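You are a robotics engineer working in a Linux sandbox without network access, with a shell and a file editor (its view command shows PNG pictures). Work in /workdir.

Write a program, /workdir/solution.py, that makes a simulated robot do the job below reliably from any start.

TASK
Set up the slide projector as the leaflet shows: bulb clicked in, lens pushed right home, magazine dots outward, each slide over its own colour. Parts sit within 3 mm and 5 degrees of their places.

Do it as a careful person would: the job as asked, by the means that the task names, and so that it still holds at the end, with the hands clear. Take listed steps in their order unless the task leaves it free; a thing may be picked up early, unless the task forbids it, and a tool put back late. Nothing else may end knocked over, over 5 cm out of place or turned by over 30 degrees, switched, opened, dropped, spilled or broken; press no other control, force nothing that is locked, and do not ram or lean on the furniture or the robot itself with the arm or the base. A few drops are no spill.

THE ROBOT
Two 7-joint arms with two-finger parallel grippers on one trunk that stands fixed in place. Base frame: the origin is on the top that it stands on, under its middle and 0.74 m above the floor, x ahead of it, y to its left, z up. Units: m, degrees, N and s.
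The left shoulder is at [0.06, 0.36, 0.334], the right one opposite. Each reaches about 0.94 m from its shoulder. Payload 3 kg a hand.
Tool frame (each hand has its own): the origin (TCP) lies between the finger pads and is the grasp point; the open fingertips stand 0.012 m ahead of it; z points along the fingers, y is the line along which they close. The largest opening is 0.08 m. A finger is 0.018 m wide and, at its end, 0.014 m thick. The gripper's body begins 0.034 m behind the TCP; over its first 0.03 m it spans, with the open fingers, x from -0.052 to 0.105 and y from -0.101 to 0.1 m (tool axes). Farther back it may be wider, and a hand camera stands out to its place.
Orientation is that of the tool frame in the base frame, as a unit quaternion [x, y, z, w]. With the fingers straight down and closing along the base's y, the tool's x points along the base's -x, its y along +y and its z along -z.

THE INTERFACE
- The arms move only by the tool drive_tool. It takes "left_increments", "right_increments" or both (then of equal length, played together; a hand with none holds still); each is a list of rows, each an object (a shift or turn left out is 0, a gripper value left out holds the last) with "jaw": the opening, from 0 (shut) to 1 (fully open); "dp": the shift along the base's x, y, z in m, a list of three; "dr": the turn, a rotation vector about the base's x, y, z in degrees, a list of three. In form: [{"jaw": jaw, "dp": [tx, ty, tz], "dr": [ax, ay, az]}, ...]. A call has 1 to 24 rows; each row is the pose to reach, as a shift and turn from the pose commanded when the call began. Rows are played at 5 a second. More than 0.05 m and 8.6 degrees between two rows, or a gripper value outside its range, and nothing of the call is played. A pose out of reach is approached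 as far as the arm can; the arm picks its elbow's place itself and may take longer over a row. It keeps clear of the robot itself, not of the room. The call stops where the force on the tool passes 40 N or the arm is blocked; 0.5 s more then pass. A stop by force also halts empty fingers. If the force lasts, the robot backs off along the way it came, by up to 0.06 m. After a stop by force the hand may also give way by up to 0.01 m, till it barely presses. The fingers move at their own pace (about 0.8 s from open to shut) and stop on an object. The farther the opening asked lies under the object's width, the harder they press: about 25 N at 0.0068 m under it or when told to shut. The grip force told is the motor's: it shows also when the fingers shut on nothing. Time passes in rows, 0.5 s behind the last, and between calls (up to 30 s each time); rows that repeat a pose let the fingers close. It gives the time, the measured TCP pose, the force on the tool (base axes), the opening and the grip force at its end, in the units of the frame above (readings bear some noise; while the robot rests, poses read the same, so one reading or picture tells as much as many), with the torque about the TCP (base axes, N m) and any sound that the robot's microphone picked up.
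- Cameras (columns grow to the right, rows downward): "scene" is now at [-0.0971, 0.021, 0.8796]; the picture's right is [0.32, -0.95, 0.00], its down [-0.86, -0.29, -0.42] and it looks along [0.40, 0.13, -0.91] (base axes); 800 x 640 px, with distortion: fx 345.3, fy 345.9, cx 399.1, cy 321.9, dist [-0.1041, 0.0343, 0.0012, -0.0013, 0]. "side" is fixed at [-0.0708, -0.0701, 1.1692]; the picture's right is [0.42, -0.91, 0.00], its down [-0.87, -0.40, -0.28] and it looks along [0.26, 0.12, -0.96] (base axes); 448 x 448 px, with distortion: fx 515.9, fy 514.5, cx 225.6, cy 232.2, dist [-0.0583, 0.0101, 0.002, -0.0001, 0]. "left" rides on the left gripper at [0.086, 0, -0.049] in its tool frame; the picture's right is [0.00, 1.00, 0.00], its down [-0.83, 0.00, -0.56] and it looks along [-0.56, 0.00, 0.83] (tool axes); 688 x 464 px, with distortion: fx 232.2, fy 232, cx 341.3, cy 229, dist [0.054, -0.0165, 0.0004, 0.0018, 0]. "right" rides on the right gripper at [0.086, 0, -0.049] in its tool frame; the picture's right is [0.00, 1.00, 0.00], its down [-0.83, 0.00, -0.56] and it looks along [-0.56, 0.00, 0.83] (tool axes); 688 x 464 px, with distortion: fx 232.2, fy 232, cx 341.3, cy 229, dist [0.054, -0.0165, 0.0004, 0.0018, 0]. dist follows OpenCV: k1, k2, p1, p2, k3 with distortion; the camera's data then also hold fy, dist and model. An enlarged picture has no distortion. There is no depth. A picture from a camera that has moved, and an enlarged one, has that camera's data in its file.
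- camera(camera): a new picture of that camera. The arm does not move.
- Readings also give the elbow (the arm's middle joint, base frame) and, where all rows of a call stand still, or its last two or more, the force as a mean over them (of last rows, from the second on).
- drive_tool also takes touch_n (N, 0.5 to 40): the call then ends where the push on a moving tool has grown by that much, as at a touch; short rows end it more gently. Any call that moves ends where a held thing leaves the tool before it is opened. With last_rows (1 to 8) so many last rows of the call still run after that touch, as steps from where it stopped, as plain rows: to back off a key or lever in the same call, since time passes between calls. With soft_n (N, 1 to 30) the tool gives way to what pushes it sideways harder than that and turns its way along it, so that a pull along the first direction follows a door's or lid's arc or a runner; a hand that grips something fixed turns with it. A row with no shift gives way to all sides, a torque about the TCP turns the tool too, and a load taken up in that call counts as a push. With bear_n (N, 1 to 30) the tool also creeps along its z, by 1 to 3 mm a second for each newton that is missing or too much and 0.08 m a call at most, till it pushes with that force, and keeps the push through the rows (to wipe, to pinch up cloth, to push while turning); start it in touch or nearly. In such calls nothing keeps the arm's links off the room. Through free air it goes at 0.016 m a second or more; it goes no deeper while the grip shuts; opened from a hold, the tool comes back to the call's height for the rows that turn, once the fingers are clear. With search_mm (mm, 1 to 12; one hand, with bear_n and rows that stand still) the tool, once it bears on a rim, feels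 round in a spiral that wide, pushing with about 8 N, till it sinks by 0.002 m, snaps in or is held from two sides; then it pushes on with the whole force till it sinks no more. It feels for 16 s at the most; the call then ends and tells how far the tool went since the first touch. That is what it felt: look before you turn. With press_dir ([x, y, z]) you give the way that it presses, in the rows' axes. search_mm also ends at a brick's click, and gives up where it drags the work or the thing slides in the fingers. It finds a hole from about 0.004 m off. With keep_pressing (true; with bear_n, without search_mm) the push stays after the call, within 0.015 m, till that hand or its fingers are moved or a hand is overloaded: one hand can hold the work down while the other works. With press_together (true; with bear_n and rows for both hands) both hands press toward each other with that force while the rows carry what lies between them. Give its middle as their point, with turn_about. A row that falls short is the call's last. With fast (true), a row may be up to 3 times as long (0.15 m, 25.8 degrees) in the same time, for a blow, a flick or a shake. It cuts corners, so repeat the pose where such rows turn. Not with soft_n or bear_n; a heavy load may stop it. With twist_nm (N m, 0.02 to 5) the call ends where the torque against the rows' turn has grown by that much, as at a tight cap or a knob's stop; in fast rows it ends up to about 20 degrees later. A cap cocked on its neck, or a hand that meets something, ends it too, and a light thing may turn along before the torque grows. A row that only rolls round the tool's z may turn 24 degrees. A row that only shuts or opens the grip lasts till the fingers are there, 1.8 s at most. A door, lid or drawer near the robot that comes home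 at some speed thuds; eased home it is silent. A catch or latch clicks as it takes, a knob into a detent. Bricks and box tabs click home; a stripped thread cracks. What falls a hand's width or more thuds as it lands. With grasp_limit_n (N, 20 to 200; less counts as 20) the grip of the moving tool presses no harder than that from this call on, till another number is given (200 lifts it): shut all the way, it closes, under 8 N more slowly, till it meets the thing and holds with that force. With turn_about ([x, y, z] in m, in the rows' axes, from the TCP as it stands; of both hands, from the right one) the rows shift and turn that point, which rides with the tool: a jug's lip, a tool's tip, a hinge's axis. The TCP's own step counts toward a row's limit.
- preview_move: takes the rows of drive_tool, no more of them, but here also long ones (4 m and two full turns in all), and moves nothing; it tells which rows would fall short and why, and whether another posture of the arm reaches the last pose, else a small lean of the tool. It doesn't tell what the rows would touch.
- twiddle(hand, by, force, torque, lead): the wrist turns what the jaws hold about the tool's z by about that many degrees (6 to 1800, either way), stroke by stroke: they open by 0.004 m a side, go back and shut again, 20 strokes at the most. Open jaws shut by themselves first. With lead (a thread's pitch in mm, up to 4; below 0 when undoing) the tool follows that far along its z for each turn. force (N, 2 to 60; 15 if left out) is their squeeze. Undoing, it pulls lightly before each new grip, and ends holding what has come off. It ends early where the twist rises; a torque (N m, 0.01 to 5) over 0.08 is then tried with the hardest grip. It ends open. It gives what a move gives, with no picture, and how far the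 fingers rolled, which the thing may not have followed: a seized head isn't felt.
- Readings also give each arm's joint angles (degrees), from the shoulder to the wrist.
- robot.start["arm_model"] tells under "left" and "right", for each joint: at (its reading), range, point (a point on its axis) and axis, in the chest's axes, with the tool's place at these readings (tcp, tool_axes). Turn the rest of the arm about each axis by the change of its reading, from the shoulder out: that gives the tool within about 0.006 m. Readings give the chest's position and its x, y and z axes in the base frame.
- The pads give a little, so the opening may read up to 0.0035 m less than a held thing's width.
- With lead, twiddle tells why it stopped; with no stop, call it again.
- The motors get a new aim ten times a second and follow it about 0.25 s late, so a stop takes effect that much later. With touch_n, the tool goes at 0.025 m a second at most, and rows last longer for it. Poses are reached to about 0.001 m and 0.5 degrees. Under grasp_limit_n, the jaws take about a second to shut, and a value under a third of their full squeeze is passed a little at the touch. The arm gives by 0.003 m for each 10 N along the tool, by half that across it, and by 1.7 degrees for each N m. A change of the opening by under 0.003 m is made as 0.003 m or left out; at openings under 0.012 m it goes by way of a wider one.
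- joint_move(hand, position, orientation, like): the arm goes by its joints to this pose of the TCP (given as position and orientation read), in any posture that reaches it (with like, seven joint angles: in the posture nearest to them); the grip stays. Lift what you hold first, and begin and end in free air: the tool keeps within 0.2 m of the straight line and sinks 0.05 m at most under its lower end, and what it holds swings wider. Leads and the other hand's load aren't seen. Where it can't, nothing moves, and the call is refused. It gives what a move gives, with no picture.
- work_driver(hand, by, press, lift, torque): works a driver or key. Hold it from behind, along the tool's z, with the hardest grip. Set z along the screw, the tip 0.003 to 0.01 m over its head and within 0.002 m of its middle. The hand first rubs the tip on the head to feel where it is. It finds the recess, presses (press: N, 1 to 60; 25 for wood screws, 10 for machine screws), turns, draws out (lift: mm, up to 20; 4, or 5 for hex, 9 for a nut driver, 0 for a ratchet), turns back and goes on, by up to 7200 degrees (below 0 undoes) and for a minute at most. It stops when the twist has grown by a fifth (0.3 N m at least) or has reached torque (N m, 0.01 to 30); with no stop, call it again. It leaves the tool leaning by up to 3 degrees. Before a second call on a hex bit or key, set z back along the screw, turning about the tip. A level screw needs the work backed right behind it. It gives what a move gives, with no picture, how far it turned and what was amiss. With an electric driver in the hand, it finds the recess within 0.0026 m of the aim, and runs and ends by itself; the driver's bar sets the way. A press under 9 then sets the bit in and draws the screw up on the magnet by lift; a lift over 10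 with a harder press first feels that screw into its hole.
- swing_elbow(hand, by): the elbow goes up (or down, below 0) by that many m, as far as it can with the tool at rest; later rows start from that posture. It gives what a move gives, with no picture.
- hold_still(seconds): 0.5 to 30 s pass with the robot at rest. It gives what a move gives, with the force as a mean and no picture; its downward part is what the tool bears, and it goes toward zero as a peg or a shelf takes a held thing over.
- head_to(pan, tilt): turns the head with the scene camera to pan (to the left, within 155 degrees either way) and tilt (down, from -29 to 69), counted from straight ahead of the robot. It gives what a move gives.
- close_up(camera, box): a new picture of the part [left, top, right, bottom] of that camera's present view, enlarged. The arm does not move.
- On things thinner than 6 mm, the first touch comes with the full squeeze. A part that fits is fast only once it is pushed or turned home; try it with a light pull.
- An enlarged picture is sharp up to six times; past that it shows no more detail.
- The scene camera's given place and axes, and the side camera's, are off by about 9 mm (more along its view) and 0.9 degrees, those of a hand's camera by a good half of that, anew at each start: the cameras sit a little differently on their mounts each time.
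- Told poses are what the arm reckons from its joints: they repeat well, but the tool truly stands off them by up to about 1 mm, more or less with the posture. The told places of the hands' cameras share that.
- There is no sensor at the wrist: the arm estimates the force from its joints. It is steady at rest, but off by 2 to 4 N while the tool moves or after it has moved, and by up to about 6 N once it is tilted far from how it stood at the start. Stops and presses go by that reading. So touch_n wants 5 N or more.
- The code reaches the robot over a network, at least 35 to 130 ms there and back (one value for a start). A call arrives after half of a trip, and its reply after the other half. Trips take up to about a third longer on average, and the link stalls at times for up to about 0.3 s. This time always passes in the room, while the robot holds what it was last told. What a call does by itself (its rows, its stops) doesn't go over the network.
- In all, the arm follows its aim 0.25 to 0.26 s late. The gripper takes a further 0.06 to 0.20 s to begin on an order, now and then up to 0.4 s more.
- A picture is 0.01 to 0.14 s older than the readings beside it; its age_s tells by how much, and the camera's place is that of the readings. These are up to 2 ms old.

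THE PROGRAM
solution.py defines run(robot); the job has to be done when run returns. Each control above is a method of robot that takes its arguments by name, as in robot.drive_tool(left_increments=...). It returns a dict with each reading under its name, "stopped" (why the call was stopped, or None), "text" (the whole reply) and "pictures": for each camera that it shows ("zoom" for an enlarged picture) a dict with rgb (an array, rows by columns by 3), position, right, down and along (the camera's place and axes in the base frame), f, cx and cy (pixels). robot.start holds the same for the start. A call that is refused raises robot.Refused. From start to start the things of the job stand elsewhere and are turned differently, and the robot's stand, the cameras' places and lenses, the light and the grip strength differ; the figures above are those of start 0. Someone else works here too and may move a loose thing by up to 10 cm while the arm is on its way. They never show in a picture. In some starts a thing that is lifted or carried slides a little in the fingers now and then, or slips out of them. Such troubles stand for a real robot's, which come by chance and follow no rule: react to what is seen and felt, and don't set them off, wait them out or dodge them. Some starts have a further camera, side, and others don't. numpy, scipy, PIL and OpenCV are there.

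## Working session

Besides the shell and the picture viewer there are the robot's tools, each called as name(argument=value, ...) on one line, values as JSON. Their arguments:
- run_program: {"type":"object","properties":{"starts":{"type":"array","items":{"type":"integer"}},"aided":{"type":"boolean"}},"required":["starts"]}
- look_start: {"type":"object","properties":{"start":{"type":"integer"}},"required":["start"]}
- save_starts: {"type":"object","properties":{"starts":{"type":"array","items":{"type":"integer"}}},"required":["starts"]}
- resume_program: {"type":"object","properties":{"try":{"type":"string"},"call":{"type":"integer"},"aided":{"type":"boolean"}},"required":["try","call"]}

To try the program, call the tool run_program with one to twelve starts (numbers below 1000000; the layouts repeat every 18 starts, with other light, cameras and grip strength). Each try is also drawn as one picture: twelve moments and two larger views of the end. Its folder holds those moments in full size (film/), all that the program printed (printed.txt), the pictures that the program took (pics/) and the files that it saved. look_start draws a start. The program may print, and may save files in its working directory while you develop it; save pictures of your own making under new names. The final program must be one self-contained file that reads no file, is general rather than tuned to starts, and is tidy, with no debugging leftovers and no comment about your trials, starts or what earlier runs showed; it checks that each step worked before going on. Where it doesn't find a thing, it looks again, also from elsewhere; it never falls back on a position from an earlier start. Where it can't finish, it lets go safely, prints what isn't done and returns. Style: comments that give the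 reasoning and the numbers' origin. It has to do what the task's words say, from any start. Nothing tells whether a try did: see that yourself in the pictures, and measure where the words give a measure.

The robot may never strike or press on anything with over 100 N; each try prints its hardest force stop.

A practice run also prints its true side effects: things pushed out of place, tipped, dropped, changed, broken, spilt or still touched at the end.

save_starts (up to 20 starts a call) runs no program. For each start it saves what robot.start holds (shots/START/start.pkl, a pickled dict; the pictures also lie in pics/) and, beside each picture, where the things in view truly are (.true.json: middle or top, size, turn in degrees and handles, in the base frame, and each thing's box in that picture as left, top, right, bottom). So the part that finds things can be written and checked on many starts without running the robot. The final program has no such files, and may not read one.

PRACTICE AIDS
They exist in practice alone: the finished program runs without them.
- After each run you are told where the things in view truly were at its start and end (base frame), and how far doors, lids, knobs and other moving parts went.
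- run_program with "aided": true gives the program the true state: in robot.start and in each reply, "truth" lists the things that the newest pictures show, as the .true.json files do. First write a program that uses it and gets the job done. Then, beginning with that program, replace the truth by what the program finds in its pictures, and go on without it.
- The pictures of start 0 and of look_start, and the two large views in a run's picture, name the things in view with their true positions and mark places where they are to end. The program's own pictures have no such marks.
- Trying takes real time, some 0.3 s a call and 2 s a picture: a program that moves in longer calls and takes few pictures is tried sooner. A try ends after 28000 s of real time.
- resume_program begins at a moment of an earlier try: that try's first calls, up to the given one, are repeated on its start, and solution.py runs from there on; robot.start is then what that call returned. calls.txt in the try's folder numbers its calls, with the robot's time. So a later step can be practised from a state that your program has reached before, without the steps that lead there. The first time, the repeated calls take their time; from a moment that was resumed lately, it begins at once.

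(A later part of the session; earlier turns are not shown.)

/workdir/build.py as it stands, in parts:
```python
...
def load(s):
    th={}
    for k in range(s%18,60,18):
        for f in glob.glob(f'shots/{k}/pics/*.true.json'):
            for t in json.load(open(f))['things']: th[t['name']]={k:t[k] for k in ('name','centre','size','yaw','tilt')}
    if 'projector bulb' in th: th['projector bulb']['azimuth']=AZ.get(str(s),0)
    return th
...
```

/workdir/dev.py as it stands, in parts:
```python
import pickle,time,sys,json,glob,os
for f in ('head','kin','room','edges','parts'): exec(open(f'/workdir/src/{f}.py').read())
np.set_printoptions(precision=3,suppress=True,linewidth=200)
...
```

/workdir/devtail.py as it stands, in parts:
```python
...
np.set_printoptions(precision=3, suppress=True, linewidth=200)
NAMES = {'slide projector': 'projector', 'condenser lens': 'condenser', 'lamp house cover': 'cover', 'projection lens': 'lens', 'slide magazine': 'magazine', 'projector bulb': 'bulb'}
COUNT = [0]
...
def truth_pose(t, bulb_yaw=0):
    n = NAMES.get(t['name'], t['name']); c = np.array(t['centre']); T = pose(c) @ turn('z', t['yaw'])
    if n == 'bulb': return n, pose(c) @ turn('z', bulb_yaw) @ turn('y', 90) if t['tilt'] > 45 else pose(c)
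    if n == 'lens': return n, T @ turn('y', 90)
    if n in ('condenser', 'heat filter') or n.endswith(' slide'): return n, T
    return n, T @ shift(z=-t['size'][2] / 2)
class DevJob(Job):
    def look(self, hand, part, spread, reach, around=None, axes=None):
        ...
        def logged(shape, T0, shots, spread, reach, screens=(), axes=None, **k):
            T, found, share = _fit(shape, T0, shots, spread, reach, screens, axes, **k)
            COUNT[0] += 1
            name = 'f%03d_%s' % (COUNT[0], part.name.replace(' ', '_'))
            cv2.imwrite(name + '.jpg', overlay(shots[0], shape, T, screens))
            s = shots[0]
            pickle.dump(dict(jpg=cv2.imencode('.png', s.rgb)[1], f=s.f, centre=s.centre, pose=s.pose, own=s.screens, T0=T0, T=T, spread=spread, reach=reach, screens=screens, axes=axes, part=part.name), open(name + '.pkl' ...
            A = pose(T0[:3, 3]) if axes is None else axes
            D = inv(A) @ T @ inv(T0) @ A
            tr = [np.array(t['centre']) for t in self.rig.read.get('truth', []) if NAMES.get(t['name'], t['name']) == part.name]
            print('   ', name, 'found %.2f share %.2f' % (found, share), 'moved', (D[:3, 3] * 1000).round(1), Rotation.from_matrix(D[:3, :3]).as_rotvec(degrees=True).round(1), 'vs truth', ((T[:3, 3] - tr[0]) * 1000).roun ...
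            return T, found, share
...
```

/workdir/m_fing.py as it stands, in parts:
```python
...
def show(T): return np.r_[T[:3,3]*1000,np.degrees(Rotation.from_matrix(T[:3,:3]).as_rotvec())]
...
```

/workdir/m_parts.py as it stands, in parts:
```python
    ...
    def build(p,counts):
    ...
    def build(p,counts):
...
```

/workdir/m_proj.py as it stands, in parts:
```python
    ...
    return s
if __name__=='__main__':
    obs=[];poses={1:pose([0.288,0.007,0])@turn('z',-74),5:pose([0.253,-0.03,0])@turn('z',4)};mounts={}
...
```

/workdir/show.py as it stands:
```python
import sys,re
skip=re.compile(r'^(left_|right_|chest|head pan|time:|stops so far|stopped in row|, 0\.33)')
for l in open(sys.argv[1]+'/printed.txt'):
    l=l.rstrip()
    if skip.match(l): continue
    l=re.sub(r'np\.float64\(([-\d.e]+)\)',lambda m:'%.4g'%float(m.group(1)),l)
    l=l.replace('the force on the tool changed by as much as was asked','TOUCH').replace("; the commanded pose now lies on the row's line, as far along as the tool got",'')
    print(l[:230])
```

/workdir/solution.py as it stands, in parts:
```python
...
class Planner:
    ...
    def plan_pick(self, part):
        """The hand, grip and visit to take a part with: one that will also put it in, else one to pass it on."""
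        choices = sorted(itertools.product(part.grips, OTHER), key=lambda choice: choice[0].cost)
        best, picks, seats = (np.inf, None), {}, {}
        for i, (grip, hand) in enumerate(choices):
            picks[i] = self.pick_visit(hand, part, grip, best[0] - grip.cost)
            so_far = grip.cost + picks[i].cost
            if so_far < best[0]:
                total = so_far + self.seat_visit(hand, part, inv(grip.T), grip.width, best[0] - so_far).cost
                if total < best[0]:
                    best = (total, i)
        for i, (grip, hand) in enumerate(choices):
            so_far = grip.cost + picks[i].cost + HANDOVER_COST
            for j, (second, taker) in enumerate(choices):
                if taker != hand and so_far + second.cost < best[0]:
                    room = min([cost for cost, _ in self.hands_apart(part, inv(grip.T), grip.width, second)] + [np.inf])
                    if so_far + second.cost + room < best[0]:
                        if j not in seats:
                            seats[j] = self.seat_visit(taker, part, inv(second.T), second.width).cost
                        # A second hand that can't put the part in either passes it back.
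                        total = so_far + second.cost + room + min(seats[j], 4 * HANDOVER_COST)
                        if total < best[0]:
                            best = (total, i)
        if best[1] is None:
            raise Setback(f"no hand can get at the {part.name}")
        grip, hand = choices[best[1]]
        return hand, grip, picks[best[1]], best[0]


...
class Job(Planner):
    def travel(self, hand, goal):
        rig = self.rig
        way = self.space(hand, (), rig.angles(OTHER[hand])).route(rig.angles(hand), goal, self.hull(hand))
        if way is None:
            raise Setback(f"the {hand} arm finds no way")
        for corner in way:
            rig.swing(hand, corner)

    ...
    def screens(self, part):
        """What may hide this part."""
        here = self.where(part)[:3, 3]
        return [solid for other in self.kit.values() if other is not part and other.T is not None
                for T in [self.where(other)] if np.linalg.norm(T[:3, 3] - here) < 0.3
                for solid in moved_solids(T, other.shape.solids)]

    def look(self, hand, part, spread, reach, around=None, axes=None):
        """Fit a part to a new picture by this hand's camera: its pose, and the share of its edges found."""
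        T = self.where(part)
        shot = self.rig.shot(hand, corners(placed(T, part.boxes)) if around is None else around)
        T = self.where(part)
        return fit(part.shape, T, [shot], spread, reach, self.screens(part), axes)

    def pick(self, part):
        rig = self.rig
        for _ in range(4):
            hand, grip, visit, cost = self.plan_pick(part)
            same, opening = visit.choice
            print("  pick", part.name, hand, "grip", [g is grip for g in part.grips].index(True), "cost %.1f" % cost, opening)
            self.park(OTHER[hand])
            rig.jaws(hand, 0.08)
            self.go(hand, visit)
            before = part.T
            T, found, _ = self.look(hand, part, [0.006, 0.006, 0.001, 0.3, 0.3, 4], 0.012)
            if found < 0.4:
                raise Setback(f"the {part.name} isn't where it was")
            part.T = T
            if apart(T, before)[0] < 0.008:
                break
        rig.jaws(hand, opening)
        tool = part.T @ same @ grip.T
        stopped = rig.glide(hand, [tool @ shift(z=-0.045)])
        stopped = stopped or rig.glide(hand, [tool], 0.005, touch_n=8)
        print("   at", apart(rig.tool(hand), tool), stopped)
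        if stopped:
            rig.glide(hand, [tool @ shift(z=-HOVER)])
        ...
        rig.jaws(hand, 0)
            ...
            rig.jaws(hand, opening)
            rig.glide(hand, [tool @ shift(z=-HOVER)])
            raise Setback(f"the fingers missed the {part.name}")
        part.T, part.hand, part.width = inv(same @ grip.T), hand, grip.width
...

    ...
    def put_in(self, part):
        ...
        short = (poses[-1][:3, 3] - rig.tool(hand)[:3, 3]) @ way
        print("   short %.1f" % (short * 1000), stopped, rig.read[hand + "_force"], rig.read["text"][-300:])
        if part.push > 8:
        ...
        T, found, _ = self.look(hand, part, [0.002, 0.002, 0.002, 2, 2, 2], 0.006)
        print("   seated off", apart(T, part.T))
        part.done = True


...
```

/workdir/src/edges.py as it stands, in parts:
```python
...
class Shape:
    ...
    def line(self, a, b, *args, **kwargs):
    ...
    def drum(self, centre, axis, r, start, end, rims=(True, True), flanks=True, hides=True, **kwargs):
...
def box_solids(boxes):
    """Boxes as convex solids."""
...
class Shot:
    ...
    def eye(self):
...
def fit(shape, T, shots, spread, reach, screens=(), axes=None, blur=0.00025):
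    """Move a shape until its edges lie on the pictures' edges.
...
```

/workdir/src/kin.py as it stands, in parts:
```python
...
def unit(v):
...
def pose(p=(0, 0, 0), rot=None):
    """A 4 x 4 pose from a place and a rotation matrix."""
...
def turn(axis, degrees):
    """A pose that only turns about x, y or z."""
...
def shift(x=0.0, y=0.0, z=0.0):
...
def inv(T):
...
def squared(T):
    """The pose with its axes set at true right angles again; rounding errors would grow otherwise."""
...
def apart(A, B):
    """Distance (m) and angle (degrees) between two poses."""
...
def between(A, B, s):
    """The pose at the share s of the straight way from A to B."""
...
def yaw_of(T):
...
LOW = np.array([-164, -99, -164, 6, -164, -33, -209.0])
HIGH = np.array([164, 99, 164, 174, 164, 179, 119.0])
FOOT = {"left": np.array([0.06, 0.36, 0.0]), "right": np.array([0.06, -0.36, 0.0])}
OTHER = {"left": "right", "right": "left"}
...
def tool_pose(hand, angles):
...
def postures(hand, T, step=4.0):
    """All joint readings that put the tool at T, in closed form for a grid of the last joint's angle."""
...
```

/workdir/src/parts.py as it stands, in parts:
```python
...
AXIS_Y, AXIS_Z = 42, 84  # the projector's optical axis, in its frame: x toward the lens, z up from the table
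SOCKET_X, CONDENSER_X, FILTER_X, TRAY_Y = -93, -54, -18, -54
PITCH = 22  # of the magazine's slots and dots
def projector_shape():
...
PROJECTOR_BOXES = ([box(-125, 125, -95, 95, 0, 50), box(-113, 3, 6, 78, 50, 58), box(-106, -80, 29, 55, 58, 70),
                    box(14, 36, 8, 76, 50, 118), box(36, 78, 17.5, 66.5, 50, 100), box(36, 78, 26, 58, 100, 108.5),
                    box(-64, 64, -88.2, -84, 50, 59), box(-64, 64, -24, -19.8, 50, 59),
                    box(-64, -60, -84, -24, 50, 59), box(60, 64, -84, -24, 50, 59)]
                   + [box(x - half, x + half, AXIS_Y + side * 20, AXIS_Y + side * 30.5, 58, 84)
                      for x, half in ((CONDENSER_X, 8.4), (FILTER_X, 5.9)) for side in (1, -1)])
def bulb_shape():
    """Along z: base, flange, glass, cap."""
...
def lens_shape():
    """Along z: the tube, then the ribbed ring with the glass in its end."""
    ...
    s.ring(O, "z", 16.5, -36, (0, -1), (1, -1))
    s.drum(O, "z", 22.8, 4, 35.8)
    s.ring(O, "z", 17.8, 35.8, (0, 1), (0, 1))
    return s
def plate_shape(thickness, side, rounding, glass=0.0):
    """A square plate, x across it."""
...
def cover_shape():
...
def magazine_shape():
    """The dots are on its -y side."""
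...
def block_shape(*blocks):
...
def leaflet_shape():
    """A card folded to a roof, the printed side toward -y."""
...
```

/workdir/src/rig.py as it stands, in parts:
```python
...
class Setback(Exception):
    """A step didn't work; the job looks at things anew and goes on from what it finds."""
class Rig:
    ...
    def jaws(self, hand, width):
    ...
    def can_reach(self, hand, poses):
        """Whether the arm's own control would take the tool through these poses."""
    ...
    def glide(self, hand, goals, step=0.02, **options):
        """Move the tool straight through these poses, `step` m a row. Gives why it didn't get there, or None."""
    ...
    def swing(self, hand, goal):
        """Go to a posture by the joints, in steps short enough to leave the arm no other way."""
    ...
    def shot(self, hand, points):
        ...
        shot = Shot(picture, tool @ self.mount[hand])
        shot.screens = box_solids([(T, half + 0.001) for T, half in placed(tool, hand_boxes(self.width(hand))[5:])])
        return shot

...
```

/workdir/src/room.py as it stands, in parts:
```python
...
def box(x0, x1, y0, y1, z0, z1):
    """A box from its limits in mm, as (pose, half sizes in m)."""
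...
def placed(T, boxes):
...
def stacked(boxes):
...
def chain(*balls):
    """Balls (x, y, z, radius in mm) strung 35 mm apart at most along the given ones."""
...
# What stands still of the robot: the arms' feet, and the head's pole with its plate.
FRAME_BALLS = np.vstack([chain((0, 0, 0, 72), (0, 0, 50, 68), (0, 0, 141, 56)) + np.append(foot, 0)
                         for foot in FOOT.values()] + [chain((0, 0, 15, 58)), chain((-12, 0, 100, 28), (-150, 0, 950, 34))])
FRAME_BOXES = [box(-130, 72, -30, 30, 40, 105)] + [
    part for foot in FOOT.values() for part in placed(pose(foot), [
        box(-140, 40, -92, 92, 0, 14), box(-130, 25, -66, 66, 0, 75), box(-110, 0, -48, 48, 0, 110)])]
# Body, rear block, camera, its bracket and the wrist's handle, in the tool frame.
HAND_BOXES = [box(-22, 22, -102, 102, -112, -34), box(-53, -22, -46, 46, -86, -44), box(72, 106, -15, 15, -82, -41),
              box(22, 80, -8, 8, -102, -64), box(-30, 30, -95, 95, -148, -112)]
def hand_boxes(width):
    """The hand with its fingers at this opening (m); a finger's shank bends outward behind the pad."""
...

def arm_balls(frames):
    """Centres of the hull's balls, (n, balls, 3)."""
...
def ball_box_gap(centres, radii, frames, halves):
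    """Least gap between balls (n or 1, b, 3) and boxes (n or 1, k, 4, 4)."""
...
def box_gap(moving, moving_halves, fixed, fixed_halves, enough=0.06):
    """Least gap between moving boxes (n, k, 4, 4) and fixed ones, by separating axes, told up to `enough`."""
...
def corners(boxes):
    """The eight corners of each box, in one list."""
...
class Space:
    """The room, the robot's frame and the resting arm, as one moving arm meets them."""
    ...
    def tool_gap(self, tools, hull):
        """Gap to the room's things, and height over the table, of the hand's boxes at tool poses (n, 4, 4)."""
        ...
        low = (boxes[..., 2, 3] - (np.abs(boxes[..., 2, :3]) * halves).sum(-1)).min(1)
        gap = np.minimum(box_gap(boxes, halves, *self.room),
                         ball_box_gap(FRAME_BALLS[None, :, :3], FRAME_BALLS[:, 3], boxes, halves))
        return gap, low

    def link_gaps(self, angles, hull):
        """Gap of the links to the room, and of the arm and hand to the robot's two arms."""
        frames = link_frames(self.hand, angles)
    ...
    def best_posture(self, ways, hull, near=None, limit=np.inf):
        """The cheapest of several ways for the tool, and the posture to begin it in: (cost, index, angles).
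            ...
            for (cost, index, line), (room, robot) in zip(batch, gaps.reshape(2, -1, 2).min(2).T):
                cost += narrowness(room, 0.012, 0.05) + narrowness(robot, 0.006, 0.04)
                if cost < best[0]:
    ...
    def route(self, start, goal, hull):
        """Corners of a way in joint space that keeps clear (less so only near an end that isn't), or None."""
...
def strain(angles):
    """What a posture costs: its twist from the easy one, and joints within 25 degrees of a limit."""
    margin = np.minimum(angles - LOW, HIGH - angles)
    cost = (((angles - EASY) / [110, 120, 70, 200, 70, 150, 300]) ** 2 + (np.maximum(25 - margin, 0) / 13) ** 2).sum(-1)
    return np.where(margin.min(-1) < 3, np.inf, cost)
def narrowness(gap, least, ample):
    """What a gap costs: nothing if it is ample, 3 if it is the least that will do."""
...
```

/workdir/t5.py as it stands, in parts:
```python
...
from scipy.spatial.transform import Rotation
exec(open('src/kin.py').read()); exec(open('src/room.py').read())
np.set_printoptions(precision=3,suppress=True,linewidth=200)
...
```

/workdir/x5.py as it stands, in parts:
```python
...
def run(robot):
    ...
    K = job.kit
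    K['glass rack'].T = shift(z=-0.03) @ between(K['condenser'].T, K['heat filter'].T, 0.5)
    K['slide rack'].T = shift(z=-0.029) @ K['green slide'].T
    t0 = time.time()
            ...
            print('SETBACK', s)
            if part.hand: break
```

View /workdir/v/a.png

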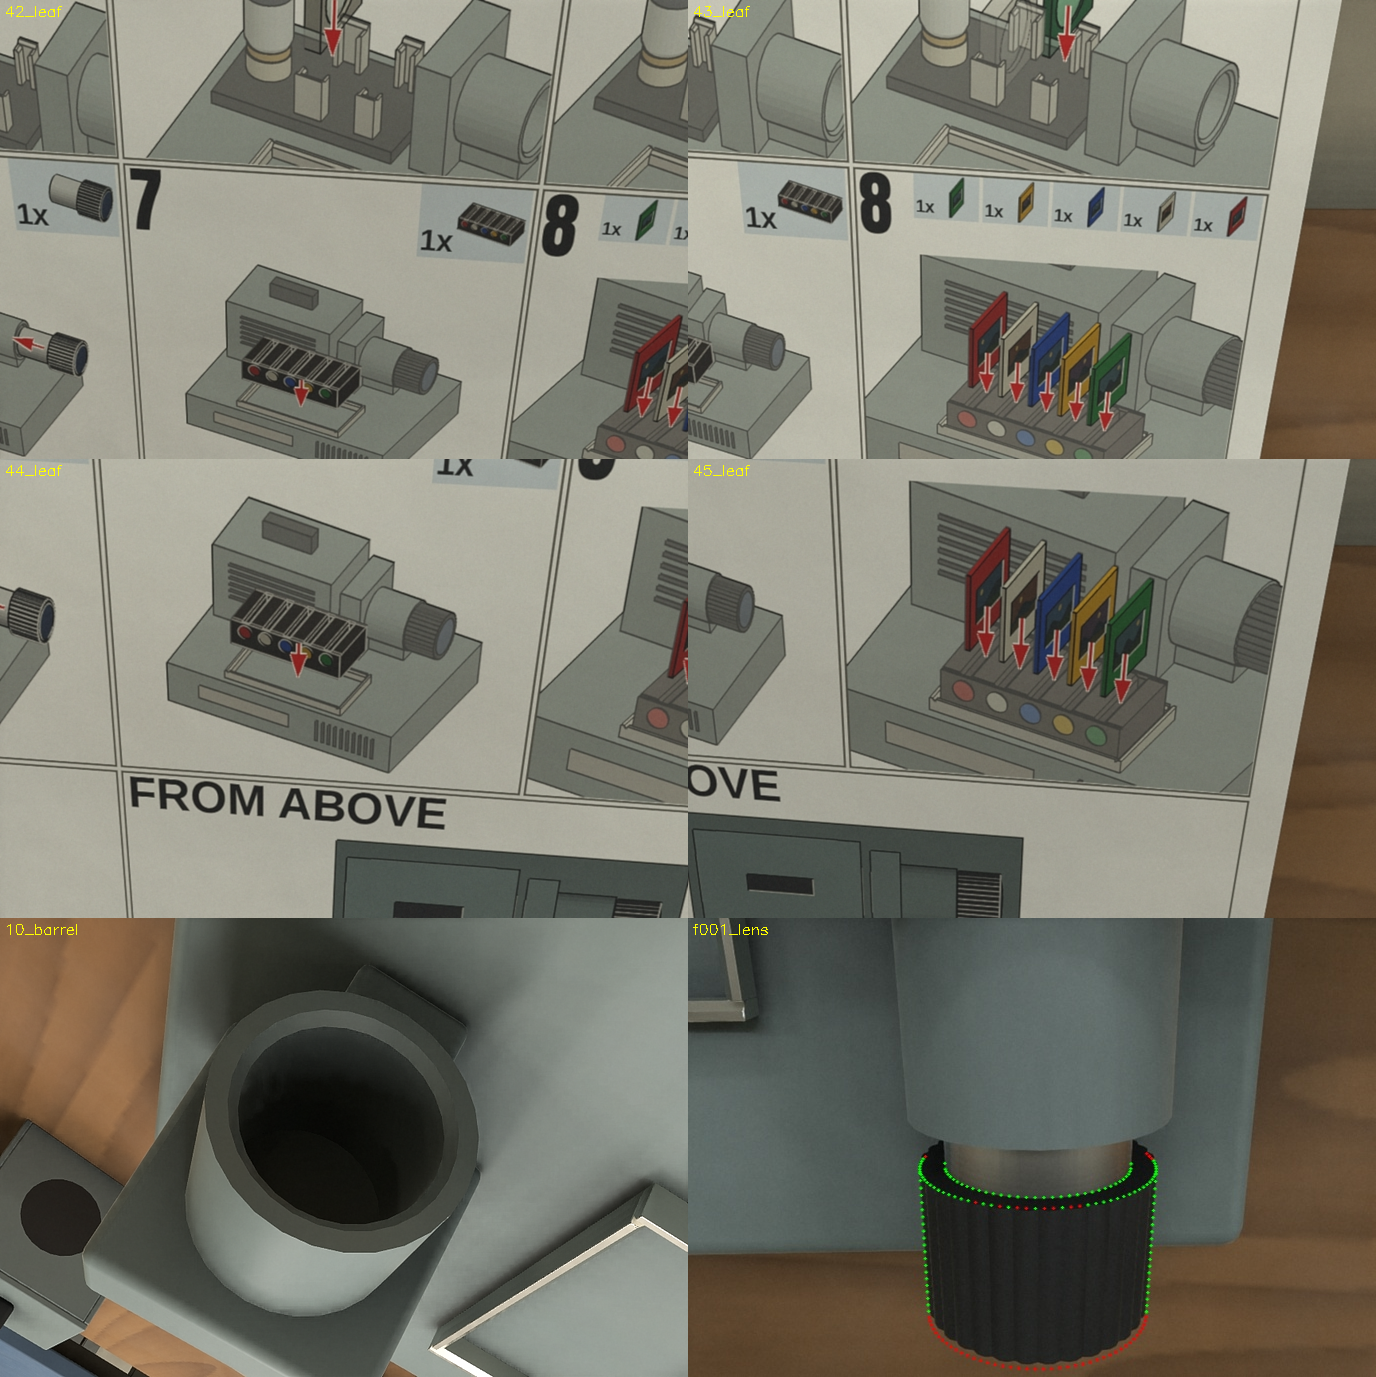

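```bash
cd /workdir && export OMP_NUM_THREADS=1
cat > src/kit.py <<'E'


# ---------------------------------------------------------------- how each part is held and where it goes
Grip = namedtuple("Grip", "T width cost")  # the tool in the part's frame, and the part's width there
PAD = 0.003  # the pads' middle lies this far ahead of the TCP, and 9 mm behind the fingertips
SAME = np.eye(4)
HALF_TURN = turn("z", 180)
ROUND_ABOUT = [turn("z", angle) for angle in range(0, 360, 15)]
COLOURS = ("red", "white", "blue", "yellow", "green")  # as the leaflet has them, from the projector's back


def grips(at, closing, approach, width, leans=(0,), cost=0.0):
    """Grips with the pads' middle at this point of a part, either way round, leaning about the closing line."""
    return [Grip(pose(np.array(at) / 1000, np.column_stack([np.cross(y, approach), y, approach]))
                 @ turn("y", lean) @ shift(z=-PAD), width / 1000, cost + (lean / 40) ** 2)
            for y in (closing, -closing) for lean in leans]


def mm(x=0.0, y=0.0, z=0.0):
    return shift(x / 1000, y / 1000, z / 1000)


class Part:
    """A thing on the table; `rolls` lists the turns that leave a round one as it was.

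    For a part that is to be put in, `seat` is its place in the frame of its `home`, and `entry` gives the
    offsets (mm) by which it gets there, from far to near. `landings` are the poses, relative to the seat, in
    which it may be let go, each with a cost, and `play` is how far (m) the fingers open for that.
    """

    def __init__(self, name, shape, boxes, grips=(), home=None, seat=None, entry=(), rolls=(SAME,), landings=None, play=0.008):
        self.name, self.shape, self.boxes, self.grips, self.rolls = name, shape, boxes, grips, rolls
        self.home, self.seat, self.entry, self.play = home, seat, entry, play
        self.landings = landings or [(0.0, roll) for roll in rolls]
        self.holder = None  # the hand that holds it, or its home once it is put in
        self.T = None  # its pose, relative to the holder if it has one
        self.width = None  # between the fingers that hold it


def plate(name, thickness, side, shape, by_faces, by_edges, home, seat, entry):
    """A slide or glass. It goes in the way round that it stands in its rack, unless that is hard."""
    top, leans = side / 2 - 6, (0, 15, -15, 30, -30)  # the fingers' shanks then stay above its neighbours
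    holds = grips((0, 0, top), X, -Z, thickness, leans, by_faces) + grips((0, 0, top - 4), Y, -Z, side, leans, by_edges)
    holds += grips((0, 0, -top), X, Z, thickness, (0,), by_faces + 2)
    for way in (1, -1):
        holds += grips((0, way * top, top), X, unit(-Z - way * Y), thickness, (0, 15, -15), by_faces + 2)
        # If it lies flat, the fingertips take its edges just clear of the table.
        for closing, z in ((Y, -8), (Z, 0)):
            holds += grips((way * (10 - thickness / 2), 0, z), closing, -way * X, side, (0,), 8)
    return Part(name, shape, [box(-thickness / 2, thickness / 2, -side / 2, side / 2, -side / 2, side / 2)], holds,
                home, seat, entry, landings=[(0.0, SAME), (6.0, HALF_TURN)], play=0.005)


def make_kit():
    """All the things by name, and the parts in the leaflet's order."""
    projector = Part("projector", projector_shape(), PROJECTOR_BOXES)
    bulb = Part("bulb", bulb_shape(), [box(-14, 14, -14, 14, -17.6, 28.5), box(-8, 8, -8, 8, -28.5, -17.6)],
                grips((0, 0, 12), Y, -Z, 28) + grips((0, 0, 17), Y, -Z, 28, (0,), 0.5)
                + grips((2, 0, 5), Y, -X, 28, (0, 12, -12, 25, -25, 45, -45), 1)
                + grips((2, 0, -6), Y, -X, 28, (0, 20, -20), 2) + grips((2, 0, 0), Z, -X, 57, (0,), 3),
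                projector, mm(SOCKET_X, AXIS_Y, 87.3), [(0, 0, 45), (0, 0, 16)], ROUND_ABOUT)
    glasses = [plate(name, thickness, 52, plate_shape(thickness, 52, 0.8, 20), 2, 0, projector, mm(x, AXIS_Y, AXIS_Z),
                     [(0, 0, 68), (0, 0, 31)])
               for name, thickness, x in (("condenser", 10, CONDENSER_X), ("heat filter", 5, FILTER_X))]
    cover = Part("cover", cover_shape(), [box(-62, 62, -40, 40, 0, 78), box(-25, 25, -7, 7, 78, 96)],
                 grips((0, 0, 89), Y, -Z, 14) + grips((0, 0, 92), Y, -Z, 14, (15, -15, 30, -30), 0.5)
                 + grips((0, 0, 89), X, -Z, 50, (0,), 1.5),
                 projector, mm(-55, AXIS_Y, 50), [(0, 0, 90), (0, 0, 74)], landings=[(0.0, SAME), (0.0, HALF_TURN)])
    lens = Part("lens", lens_shape(), [box(-18, 18, -18, 18, -36, 4), box(-23, 23, -23, 23, 4, 36)],
                grips((2, 0, 21), Y, -X, 46, (0, 15, -15, 30, -30, 45, -45)) + grips((2, 0, -20), Y, -X, 36, (0, 20, -20), 4),
                projector, mm(74, AXIS_Y, AXIS_Z) @ turn("y", 90), [(48, 0, 45), (48, 0, 0), (44, 0, 0)], ROUND_ABOUT)
    # The cover stands in the way of the hand's body, so the magazine lands on its outer edge, leaning outward.
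    magazine = Part("magazine", magazine_shape(), [box(-59, 59, -29, 29, 0, 28)],
                    grips((33, 0, 24), Y, -Z, 58, (0, 10, -10)) + grips((-25, 0, 22), Y, -Z, 58, (0, 25, -25), 3),
                    projector, mm(0, TRAY_Y, 50), [(0, 0, 60), (0, 0, 15)], play=0.009,
                    landings=[(lean / 8, mm(0, -28.6) @ turn("x", lean) @ mm(0, 29)) for lean in (7, 9, 11)])
    slides = [plate(colour + " slide", 3, 50, plate_shape(3, 50, 1), 0, 6, magazine, mm(PITCH * (k - 2), 0, 29),
                    [(0, 0, 70), (0, 0, 29)]) for k, colour in enumerate(COLOURS)]
    steps = [bulb, *glasses, cover, lens, magazine, *slides]
    slope = np.degrees(np.arctan2(265, 148.5))
    leaflet = Part("leaflet", leaflet_shape(), placed(mm(0, -96.5) @ turn("x", slope), [box(-210, 210, 0, 304, -25, 3)])
                   + [box(-210, 210, -40, 100, 0, 95), box(-210, 210, 10, 100, 0, 190), box(-210, 210, 45, 100, 0, 268)])
    stands = [Part(name, block_shape(limits), [box(*limits)]) for name, limits in (
        ("glass rack", (-45, 45, -30, 30, 0, 20)), ("slide rack", (-90, 90, -29.5, 29.5, 0, 18)),
        ("lamp block", (-30, 30, -30, 30, 0, 19)), ("lens cradle", (-36, 36, -22, 22, 0, 16)))]
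    return {part.name: part for part in [projector, leaflet] + steps + stands}, steps
E
cat > src/plan.py <<'E'


# ---------------------------------------------------------------- choosing hands, grips and postures
Visit = namedtuple("Visit", "cost poses angles choice")  # the tool's way, the posture to begin in, what was chosen
NOWHERE = Visit(np.inf, None, None, None)
PARK = np.array([20, -35, -62, 135, -25, 65, -40.0])  # out to the side, where the arm hides little of the table
HOVER = 0.075  # from this far back, the hand's camera has a part in the middle of its picture
HANDOVER_COST = 6.0


def sampled(poses, step=0.012):
    return [poses[0]] + [between(a, b, s) for a, b in zip(poses, poses[1:])
                         for s in np.linspace(0, 1, int(apart(a, b)[0] / step) + 2)[1:]]


class Planner:
    """Knows where the things are, and finds ways for the hands among them."""

    def __init__(self, rig):
        self.rig = rig
        self.kit, self.steps = make_kit()
        self.unseen = []  # boxes that stand for things not yet found
        self.failures = []  # (hand, tool pose) where something didn't work

    def frame(self, part):
        if part.holder is None:
            return SAME
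        return self.rig.tool(part.holder) if part.holder in OTHER else self.where(part.holder)

    def where(self, part):
        return self.frame(part) @ part.T

    def note(self, part, T, holder):
        """The part is now at T, with this holder."""
        part.holder = holder
        part.T = squared(inv(self.frame(part)) @ T)

    def hull(self, hand):
        """The hand's boxes with those of its load."""
        return hand_boxes(self.rig.width(hand)) + [
            b for part in self.steps if part.holder == hand for b in placed(part.T, part.boxes)]

    def boxes(self, without=()):
        return self.unseen + [b for part in self.kit.values() if part.T is not None and part.holder not in OTHER
                              and part not in without for b in placed(self.where(part), part.boxes)]

    def space(self, hand, without=(), other_angles=PARK):
        return Space(hand, self.boxes(without), other_angles, self.hull(OTHER[hand]))

    def best_visit(self, space, ways, hull, limit=np.inf):
        """The cheapest of these ways (cost, tool poses, choice) that the hand has room for."""
        if not ways:
            return NOWHERE
        clear = []
        gaps, lows = space.tool_gap(np.array([poses[-1] for _, poses, _ in ways]), hull)
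        for (cost, poses, choice), gap, low in zip(ways, gaps, lows):
            if gap > 0.001 and low > 0.0005 and cost < limit:
                gap = space.tool_gap(np.array(sampled(poses)), hull)[0].min()
                for hand, T in self.failures:
                    distance, angle = apart(T, poses[-1])
                    cost += 4 * (hand == space.hand and distance < 0.015) * max(1 - angle / 40, 0)
                clear.append((cost + narrowness(gap, 0.001, 0.012), poses, choice))
        cost, index, angles = space.best_posture([way[:2] for way in clear], hull, self.rig.angles(space.hand), limit)
        return NOWHERE if index is None else Visit(cost, clear[index][1], angles, clear[index][2])

    def pick_visit(self, hand, part, grip, limit=np.inf):
        """How this hand takes the part where it is; the choice is (the tool in the part's frame, the opening)."""
        T = self.where(part)
        ways = [(0.0, [tool @ shift(z=-HOVER), tool], roll @ grip.T)
                for roll in part.rolls for tool in [T @ roll @ grip.T] if tool[2, 2] < -0.3]
        best = NOWHERE
        for play, cost in ((0.016, 0.0), (0.007, 1.5)) if ways else ():
            opening = min(grip.width + play, 0.08)
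            visit = self.best_visit(self.space(hand, [part]), ways, hand_boxes(opening), min(limit, best.cost) - cost)
            if visit.poses:
                best = visit._replace(cost=visit.cost + cost, choice=(visit.choice, opening))
        return best

    def entry_poses(self, part, landing, held):
        """The tool's way into the seat, for a part held at this pose."""
        last = part.seat @ landing @ inv(held)
        return [self.where(part.home) @ mm(*offset) @ last for offset in [*part.entry, O]]

    def seat_visit(self, hand, part, held, width, limit=np.inf):
        """How this hand puts the part in; the choice is the landing."""
        ways = [(cost, self.entry_poses(part, landing, held), landing) for cost, landing in part.landings]
        return self.best_visit(self.space(hand, [part]), ways, hand_boxes(width + part.play), limit)

    @staticmethod
    def second_grips(part, held, width, grip):
        """Where a second hand has room for this grip beside the first: (cost, the tool in the part's frame)."""
        tools = np.array([held @ roll @ grip.T for roll in part.rolls])
        tools = tools[tools[:, 2, 2] < 0.45]  # the wrists need room too, so the hands come from well apart
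        if not len(tools):
            return []
        boxes, halves = stacked(hand_boxes(min(grip.width + 0.012, 0.08)))
        first = stacked(hand_boxes(width + 0.008))
        gaps = np.min([box_gap(tools[:, None] @ shift(z=-back) @ boxes, halves, *first) for back in (0, 0.02, 0.05)], 0)
        return [(narrowness(gap, 0.003, 0.012) + 2 * max(T[2, 2], 0), inv(held) @ T) for gap, T in zip(gaps, tools) if gap > 0.003]

    def onward(self, hand, part, grip, passes, known, limit=np.inf):
        """What it costs to get the part from this grip into its seat, with so many handovers at most."""
        key = hand, id(grip)
        if key not in known:
            known[key] = self.seat_visit(hand, part, inv(grip.T), grip.width).cost
        best = known[key]
        for second in part.grips if passes else ():
            cost = HANDOVER_COST + second.cost
            if cost < min(best, limit):
                if (id(grip), id(second)) not in known:
                    room = self.second_grips(part, inv(grip.T), grip.width, second)
                    known[id(grip), id(second)] = min([c for c, _ in room], default=np.inf)
                cost += known[id(grip), id(second)]
            if cost < min(best, limit):
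                best = min(best, cost + self.onward(OTHER[hand], part, second, passes - 1, known, min(best, limit) - cost))
        return best

    def plan_pick(self, part):
        """The cheapest way to take a part so that it can be put in: (cost, hand, grip, visit)."""
        best, known = (np.inf, None, None, None), {}
        choices = sorted(itertools.product(part.grips, OTHER), key=lambda choice: choice[0].cost)
        picks = []
        for passes in range(3):
            for i, (grip, hand) in enumerate(choices):
                if not passes:
                    picks.append(self.pick_visit(hand, part, grip, best[0] - grip.cost))
                cost = grip.cost + picks[i].cost
                if cost + passes * HANDOVER_COST < best[0]:
                    cost += self.onward(hand, part, grip, passes, known, best[0] - cost)
                    if cost < best[0]:
                        best = (cost, hand, grip, picks[i])
        return best

    def plan_handover(self, part):
        """Where the two hands meet: (cost, the taker's grip, the giver's visit, the taker's visit)."""
        giver, taker = part.holder, OTHER[part.holder]
        options, known = [], {}
        for passes in range(2):
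            for grip in part.grips if not options else ():
                room = self.second_grips(part, part.T, part.width, grip)
                rest = grip.cost + self.onward(taker, part, grip, passes, known) if room else np.inf
                options += [(cost + rest, grip, T) for cost, T in room if rest < np.inf]
        best = (np.inf, None, None, None)
        for cost, grip, T in sorted(options, key=lambda option: option[0])[:30]:
            if cost + 3 > best[0]:
                break
            # The hands come from their own sides, and mostly from above, to a place in front of the robot.
            second = part.T @ T
            across = unit(Z - second[:3, 2])
            ahead = unit(np.cross(across, Z + second[:3, 2] + 0.01 * X))
            meeting = inv(pose(part.T[:3, 3], np.column_stack([ahead, across, np.cross(ahead, across)])))
            ways = []
            for place, heading, pitch in itertools.product(((0.33, 0, 0.24), (0.4, 0, 0.33)), (0, 35, -35), (20, -15, -50)):
                tool = pose(place) @ turn("z", heading) @ turn("y", pitch) @ turn("x" if giver == "left" else "y", 180) @ meeting
                ways.append((strain(postures(taker, tool @ second, 10)).min(initial=np.inf), [tool], None))
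            give = self.best_visit(self.space(giver), ways, self.hull(giver), best[0] - cost)
            if give.poses:
                tool, opening = give.poses[0] @ second, min(grip.width + 0.012, 0.08)
                take = self.best_visit(self.space(taker, (), give.angles), [(0.0, [tool @ shift(z=-HOVER), tool], (T, opening))],
                                       hand_boxes(opening))
                if cost + give.cost + take.cost / 2 < best[0]:
                    best = (cost + give.cost + take.cost / 2, grip, give, take)
        return best
E
python3 - <<'E'
s=open('src/room.py').read()
s=s.replace('''FRAME_BALLS = np.vstack([chain((0, 0, 0, 72), (0, 0, 50, 68), (0, 0, 141, 56)) + np.append(foot, 0)
                         for foot in FOOT.values()] + [chain((0, 0, 15, 58)), chain((-12, 0, 100, 28), (-150, 0, 950, 34))])
FRAME_BOXES = [box(-130, 72, -30, 30, 40, 105)] + [
    part for foot in FOOT.values() for part in placed(pose(foot), [
        box(-140, 40, -92, 92, 0, 14), box(-130, 25, -66, 66, 0, 75), box(-110, 0, -48, 48, 0, 110)])]
''','''FEET_BALLS = np.vstack([chain((0, 0, 0, 72), (0, 0, 50, 68), (0, 0, 141, 56)) + np.append(foot, 0) for foot in FOOT.values()])
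FRAME_BALLS = np.vstack([FEET_BALLS, chain((0, 0, 15, 58)), chain((-12, 0, 100, 28), (-150, 0, 950, 34))])
FEET_BOXES = [part for foot in FOOT.values() for part in placed(pose(foot), [
    box(-140, 40, -92, 92, 0, 14), box(-130, 25, -66, 66, 0, 75), box(-110, 0, -48, 48, 0, 110)])]
FRAME_BOXES = FEET_BOXES + [box(-130, 72, -30, 30, 40, 105)]
FOOT_MARGIN = 0.03  # the arms' own control keeps a hand about this far from a foot, as preview_move tells
''')
s=s.replace('''        gap = np.minimum(box_gap(boxes, halves, *self.room),
                         ball_box_gap(FRAME_BALLS[None, :, :3], FRAME_BALLS[:, 3], boxes, halves))
        return gap, low''','''        gap = np.minimum(box_gap(boxes, halves, *self.room),
                         ball_box_gap(FRAME_BALLS[None, :, :3], FRAME_BALLS[:, 3], boxes, halves))
        boxes, halves = boxes[:, :HAND_PARTS], halves[:HAND_PARTS]
        feet = np.minimum(box_gap(boxes, halves, *stacked(FEET_BOXES), 0.06 + FOOT_MARGIN),
                          ball_box_gap(FEET_BALLS[None, :, :3], FEET_BALLS[:, 3], boxes, halves))
        return np.minimum(gap, feet - FOOT_MARGIN), low''')
s=s.replace('''def arm_balls(frames):''','''HAND_PARTS = len(hand_boxes(0))  # in a hull, the boxes after these are the load's


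def arm_balls(frames):''')
s=s.replace("narrowness(robot, 0.006, 0.04)","narrowness(robot, 0.013, 0.045)")
s=s.replace('''    margin = np.minimum(angles - LOW, HIGH - angles)
''','''    margin = np.minimum(angles - LOW, HIGH - angles) - [0, 15, 0, 4, 0, 0, 0]  # it won't fold back tighter than this
''')
open('src/room.py','w').write(s)
s=open('src/rig.py').read()
s=s.replace('''        shot.screens = box_solids([(T, half + 0.001) for T, half in placed(tool, hand_boxes(self.width(hand))[5:])])
''','''        other = OTHER[hand]
        shot.screens = box_solids([(T, half + 0.001) for T, half in placed(tool, hand_boxes(self.width(hand))[len(HAND_BOXES):])
                                   + placed(self.tool(other), hand_boxes(self.width(other)))])
''')
open('src/rig.py','w').write(s)
s=open('src/parts.py').read()
s=s.replace('''    s.drum(O, "z", 22.8, 4, 35.8)
''','''    s.drum(O, "z", 22.8, 4, 34.8)
''')
open('src/parts.py','w').write(s)
E
cat > src/job.py <<'E'


# ---------------------------------------------------------------- doing the job
TOUCH = 8  # N; twice the error of the force reading, and half of what shoves the projector along the table
FOUND = 0.42  # of a part's edges; true fits find a half or more, false ones a third or less


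def moved_solids(T, solids):
    return [np.column_stack([n, planes[:, 3] - n @ T[:3, 3]]) for planes in solids for n in [planes[:, :3] @ T[:3, :3].T]]


class Job(Planner):
    def travel(self, hand, goal):
        rig = self.rig
        way = self.space(hand, (), rig.angles(OTHER[hand])).route(rig.angles(hand), goal, self.hull(hand))
        if way is None:
            raise Setback(f"the {hand} arm finds no way")
        for corner in way:
            rig.swing(hand, corner)

    def park(self, hand):
        if np.abs(self.rig.angles(hand) - PARK).max() > 15:
            self.travel(hand, PARK)

    def visit(self, hand, visit, opening=None):
        """Go to where a visit begins. It counts as a failure until it has been seen through."""
        rig = self.rig
        self.failures.append((hand, visit.poses[-1]))
        if opening and opening < rig.width(hand):
            rig.jaws(hand, opening)
        self.travel(hand, visit.angles)
        if opening and opening > rig.width(hand) + 0.002:
            rig.jaws(hand, opening)
        if len(visit.poses) > 1 and not rig.can_reach(hand, visit.poses[1:]):
            raise Setback(f"the {hand} arm would come too near the robot")

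    def screens(self, part):
        """What may hide this part."""
        here = self.where(part)[:3, 3]
        return [solid for other in self.kit.values() if other is not part and other.T is not None
                for T in [self.where(other)] if np.linalg.norm(T[:3, 3] - here) < 0.3
                for solid in moved_solids(T, other.shape.solids)]

    def look(self, hand, part, spread, reach, around=None, axes=None):
        """Fit a part to a new picture by this hand's camera: its pose, and the share of its edges found."""
        self.rig.rest()
        T = self.where(part)
        shot = self.rig.shot(hand, corners(placed(T, part.boxes)) if around is None else around)
        return fit(part.shape, T, [shot], spread, reach, self.screens(part), axes)[:2]

    def move(self, hand, poses, step=0.02, **options):
        trouble = self.rig.glide(hand, poses, step, **options)
        if trouble:
            raise Setback(f"the {hand} hand didn't get there: {trouble}")

    def withdraw(self, hand):
        """Draw the open fingers straight back, slowly at first."""
        tool = self.rig.tool(hand)
        self.rig.glide(hand, [tool @ shift(z=-back) for back in (0.003, 0.008, 0.015, 0.025, HOVER)])

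    def grasp(self, hand, part, T, grip, visit):
        """From the visit's first pose, close the fingers on the part, which was seen at T."""
        rig = self.rig
        hold, opening = visit.choice
        tool = T @ hold
        try:
            self.move(hand, [tool @ shift(z=-0.06)])
            self.move(hand, [tool], 0.005, touch_n=TOUCH)
            rig.jaws(hand, 0)
            # The pads give by up to 3.5 mm; on a slide, by one.
            if not max(grip.width - 0.004, 0.001) < rig.width(hand) < grip.width + 0.002:
                rig.jaws(hand, opening)
                raise Setback(f"the fingers missed the {part.name}")
        except Setback:
            rig.glide(hand, [tool @ shift(z=-HOVER)], 0.01)
            raise
        self.failures.pop()
        part.holder, part.T, part.width = hand, inv(hold), grip.width

    def pick(self, part):
        rig = self.rig
        for _ in range(4):
            cost, hand, grip, visit = self.plan_pick(part)
            if hand is None:
                raise Setback(f"no hand can get at the {part.name}")
            print("  pick", part.name, hand, "grip", [g is grip for g in part.grips].index(True), "cost %.1f" % cost, visit.choice[1], visit.angles.round())
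            self.park(OTHER[hand])
            self.visit(hand, visit, visit.choice[1])
            T, found = self.look(hand, part, [0.006, 0.006, 0.0007, 0.3, 0.3, 4], 0.012)
            if found < FOUND:
                raise Setback(f"the {part.name} isn't where it was")
            distance, angle = apart(T, self.where(part))
            self.note(part, T, part.holder)
            if distance < 0.006 and angle < 5:
                break
            self.failures.pop()
        else:
            raise Setback(f"the {part.name} doesn't stay where it is")
        self.grasp(hand, part, T, grip, visit)
        self.move(hand, [shift(z=up) @ rig.tool(hand) for up in (0.002, 0.006, 0.06)], 0.01)

    def check_hold(self, part):
        """See how the part lies in the fingers. It can slide between the pads, and swing about their line."""
        hand = part.holder
        self.rig.rest()
        T, found = self.look(hand, part, [0.002, 0.0003, 0.002, 1, 3, 1], 0.005, axes=self.rig.tool(hand))
        if found < FOUND:
            raise Setback(f"the {part.name} has slipped")
        distance, angle = apart(T, self.where(part))
        if distance > 0.0012 or angle > 1.7:
            self.note(part, T, hand)

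    def hand_over(self, part):
        rig, giver, taker = self.rig, part.holder, OTHER[part.holder]
        cost, grip, give, take = self.plan_handover(part)
        if grip is None:
            raise Setback(f"the {part.name} can't be passed on")
        print("  pass", part.name, "to", taker, "grip", [g is grip for g in part.grips].index(True), "cost %.1f" % cost, give.angles.round(), take.angles.round())
        self.park(taker)
        self.visit(giver, give)
        self.check_hold(part)
        self.visit(taker, take, take.choice[1])
        T, found = self.look(taker, part, [0.0015] * 3 + [1.5] * 3, 0.005)
        if found < FOUND:
            raise Setback(f"the {taker} hand doesn't see the {part.name}")
        width = part.width
        self.grasp(taker, part, T, grip, take)
        self.failures.pop()
        rig.jaws(giver, width + 0.008)
        self.withdraw(giver)

    def check_home(self, hand, part, near):
        """Measure the part's home anew, as a whole or near the seat, which is what the hand has to hit."""
        home = part.home
        around = corners(placed(self.where(home) @ pose(part.seat[:3, 3]), [box(-70, 70, -70, 70, -35, 10)])) if near else None
        spread = [0.001, 0.001, 0.0005, 0.1, 0.1, 0.2] if near else [0.003, 0.003, 0.0007, 0.1, 0.1, 1]
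        T, found = self.look(hand, home, spread, 0.003 if near else 0.007, around)
        if found > FOUND:
            self.note(home, T, home.holder)
        elif not near:
            raise Setback(f"the {home.name} isn't where it was")

    def put_in(self, part):
        rig = self.rig
        for _ in range(4):
            self.check_hold(part)
            hand = part.holder
            visit = self.seat_visit(hand, part, part.T, part.width)
            if visit.cost < 9 or visit.cost < HANDOVER_COST + self.plan_handover(part)[0]:
                break
            self.hand_over(part)
        else:
            raise Setback(f"no hand can put the {part.name} in")
        print("  seat", part.name, hand, "cost %.1f" % visit.cost, visit.angles.round())
        self.park(OTHER[hand])
        self.visit(hand, visit)
        self.check_hold(part)
        self.check_home(hand, part, False)
        self.move(hand, self.entry_poses(part, visit.choice, part.T)[:-1], 0.005, touch_n=TOUCH)
        self.check_hold(part)
        self.check_home(hand, part, True)
        *_, near, seated = self.entry_poses(part, visit.choice, part.T)
        way = unit(seated[:3, 3] - near[:3, 3])
        rig.glide(hand, [near, near, shift(*way * 0.005) @ seated], 0.003, touch_n=TOUCH)
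        short = (seated[:3, 3] - rig.tool(hand)[:3, 3]) @ way
        print("   short %.1f" % (short * 1000), rig.read[hand + "_force"], (rig.tool(hand)[:3, 3] - seated[:3, 3]) * 1000)
        if short > 0.003:
            rig.glide(hand, [near], 0.005)
            raise Setback(f"the {part.name} doesn't go in")
        if part.name == "bulb":
            rig.glide(hand, [shift(*way * 0.014) @ rig.tool(hand)], 0.001, touch_n=22)
            print("   short %.1f" % ((seated[:3, 3] - rig.tool(hand)[:3, 3]) @ way * 1000))
        self.failures.pop()
        rig.jaws(hand, part.width + part.play)
        part.holder, part.T = part.home, part.seat @ turn("z", round(yaw_of(visit.choice)))
        self.withdraw(hand)
        T, found = self.look(hand, part, [0.002, 0.002, 0.002, 2, 2, 2], 0.006)
        print("   seated off", apart(T, self.where(part)))
E
python3 - <<'E'
s=open('x5.py').read()
s=s.replace("if part.hand: break","break")
open('x5.py','w').write(s)
s=open('devtail.py').read()
s=s.replace("tr = [np.array(t['centre']) for t","tr = [truth_pose(t)[1][:3, 3] for t")
open('devtail.py','w').write(s)
E
cat > t_plan.py <<'E'
from dev import *
for f in ('rig','kit','plan'): exec(open(f'/workdir/src/{f}.py').read())
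NAMES={'slide projector':'projector','condenser lens':'condenser','lamp house cover':'cover','projection lens':'lens','slide magazine':'magazine','projector bulb':'bulb'}
def truth_pose(t,bulb_yaw=0):
    n=NAMES.get(t['name'],t['name']); c=np.array(t['centre']); T=pose(c)@turn('z',t['yaw'])
    if n=='bulb': return n,pose(c)@turn('z',bulb_yaw)@turn('y',90) if t['tilt']>45 else pose(c)
    if n=='lens': return n,T@turn('y',90)
    if n in('condenser','heat filter') or n.endswith(' slide'): return n,T
    return n,T@shift(z=-t['size'][2]/2)
def load(s):
    th={}
    for k in range(s%18,60,18):
        for f in glob.glob(f'shots/{k}/pics/*.true.json'):
            for t in json.load(open(f))['things']: th[t['name']]=t
    return th
class FakeRig:
    def __init__(s): s.q={h:PARK for h in OTHER}; s.w={h:.08 for h in OTHER}
    def angles(s,h): return s.q[h]
    def width(s,h): return s.w[h]
    def tool(s,h): return tool_pose(h,s.q[h])
def gi(p,g): return [x is g for x in p.grips].index(True)
def simulate(P,p):
    t=time.time(); c,h,g,v=P.plan_pick(p)
    if h is None: return 99,'NO PICK %.1fs'%(time.time()-t)
    out='%-5s g%d w%.0f pick %.1f tot %.1f (%.1fs)'%(h,gi(p,g),g.width*1000,v.cost,c,time.time()-t)
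    p.holder,p.T,p.width=h,inv(v.choice[0]),g.width; P.rig.w[h]=g.width
    for _ in range(3):
        sv=P.seat_visit(p.holder,p,p.T,p.width)
        if sv.cost<9: break
        t=time.time(); c2,g,give,take=P.plan_handover(p)
        if sv.cost<HANDOVER_COST+c2: break
        if g is None: c=99; out+=' NO HANDOVER'; break
        out+=' -> g%d c %.1f give %.1f take %.1f (%.1fs)'%(gi(p,g),c2,give.cost,take.cost,time.time()-t)
        p.holder,p.T,p.width=OTHER[p.holder],inv(take.choice[0]),g.width; P.rig.w[p.holder]=g.width
    return c,out+' seat %.1f'%sv.cost+(' FLIP' if sv.poses and 'slide' in p.name and sv.choice[0,0]<0 else '')
if __name__=='__main__':
  thr=float(os.environ.get('THR',0))
  for s in map(int,sys.argv[1:]):
    P=Planner(FakeRig()); th=load(s); az=json.load(open('az.json')).get(str(s))
    for t in th.values():
        n,T=truth_pose(t,az or 0); P.kit[n].T=T
    K=P.kit
    if K['condenser'].T is not None and K['heat filter'].T is not None: K['glass rack'].T=shift(z=-0.03)@between(K['condenser'].T,K['heat filter'].T,0.5)
    K['slide rack'].T=shift(z=-0.029)@K['green slide'].T
    print('==',s,'missing',[n for n,p in P.kit.items() if p.T is None],'proj yaw',th['slide projector']['yaw'])
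    for p in P.steps:
        if p.T is not None and (p.name!='bulb' or az is not None):
            c,out=simulate(P,p)
            if c>thr or p.name=='bulb': print('  %-12s'%p.name,out)
        p.holder,p.T=p.home,p.seat
E
python3 t_plan.py 5 13
```

```text
== 5 missing ['lamp block'] proj yaw 4.0
  bulb         right g14 w28 pick 5.9 tot 11.2 (1.7s) seat 3.9
  condenser    right g27 w10 pick 2.1 tot 10.0 (0.6s) seat 3.8
  heat filter  right g13 w52 pick 5.8 tot 9.4 (0.8s) seat 3.0
  cover        right g1 w14 pick 2.3 tot 4.4 (0.9s) seat 2.0
  lens         right g8 w46 pick 2.0 tot 4.0 (1.0s) seat 1.8
  magazine     right g1 w58 pick 1.3 tot 6.4 (0.6s) seat 5.0
  red slide    left  g1 w3 pick 3.2 tot 4.6 (0.8s) seat 1.3
  white slide  left  g5 w3 pick 4.0 tot 8.8 (0.5s) seat 4.8
  blue slide   left  g0 w3 pick 2.2 tot 5.7 (0.6s) seat 3.4
  yellow slide left  g0 w3 pick 4.0 tot 7.4 (1.0s) seat 3.3
  green slide  left  g0 w3 pick 2.1 tot 5.4 (0.8s) seat 3.3
== 13 missing ['lamp block'] proj yaw 89.0
  bulb         NO PICK 0.3s
  condenser    left  g11 w52 pick 3.6 tot 7.2 (1.8s) seat 3.4
  heat filter  left  g11 w52 pick 2.3 tot 6.2 (1.7s) seat 3.7
  cover        left  g0 w14 pick 1.9 tot 2.9 (0.9s) seat 1.0
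  lens         left  g0 w46 pick 2.9 tot 4.8 (1.7s) seat 2.0
  magazine     right g1 w58 pick 1.6 tot 6.8 (0.7s) seat 5.2
  red slide    right g25 w3 pick 2.6 tot 11.8 (1.5s) seat 7.2 FLIP
  white slide  left  g4 w3 pick 5.2 tot 24.6 (1.2s) -> g20 c 23.0 give 8.3 take 3.4 (0.3s) -> g5 c 15.3 give 7.7 take 5.3 (0.3s) seat 4.9
  blue slide   right g5 w3 pick 8.4 tot 14.5 (1.5s) seat 6.1
  yellow slide left  g0 w3 pick 3.1 tot 8.3 (1.5s) seat 5.2
  green slide  left  g0 w3 pick 2.1 tot 7.2 (1.2s) seat 5.1
```

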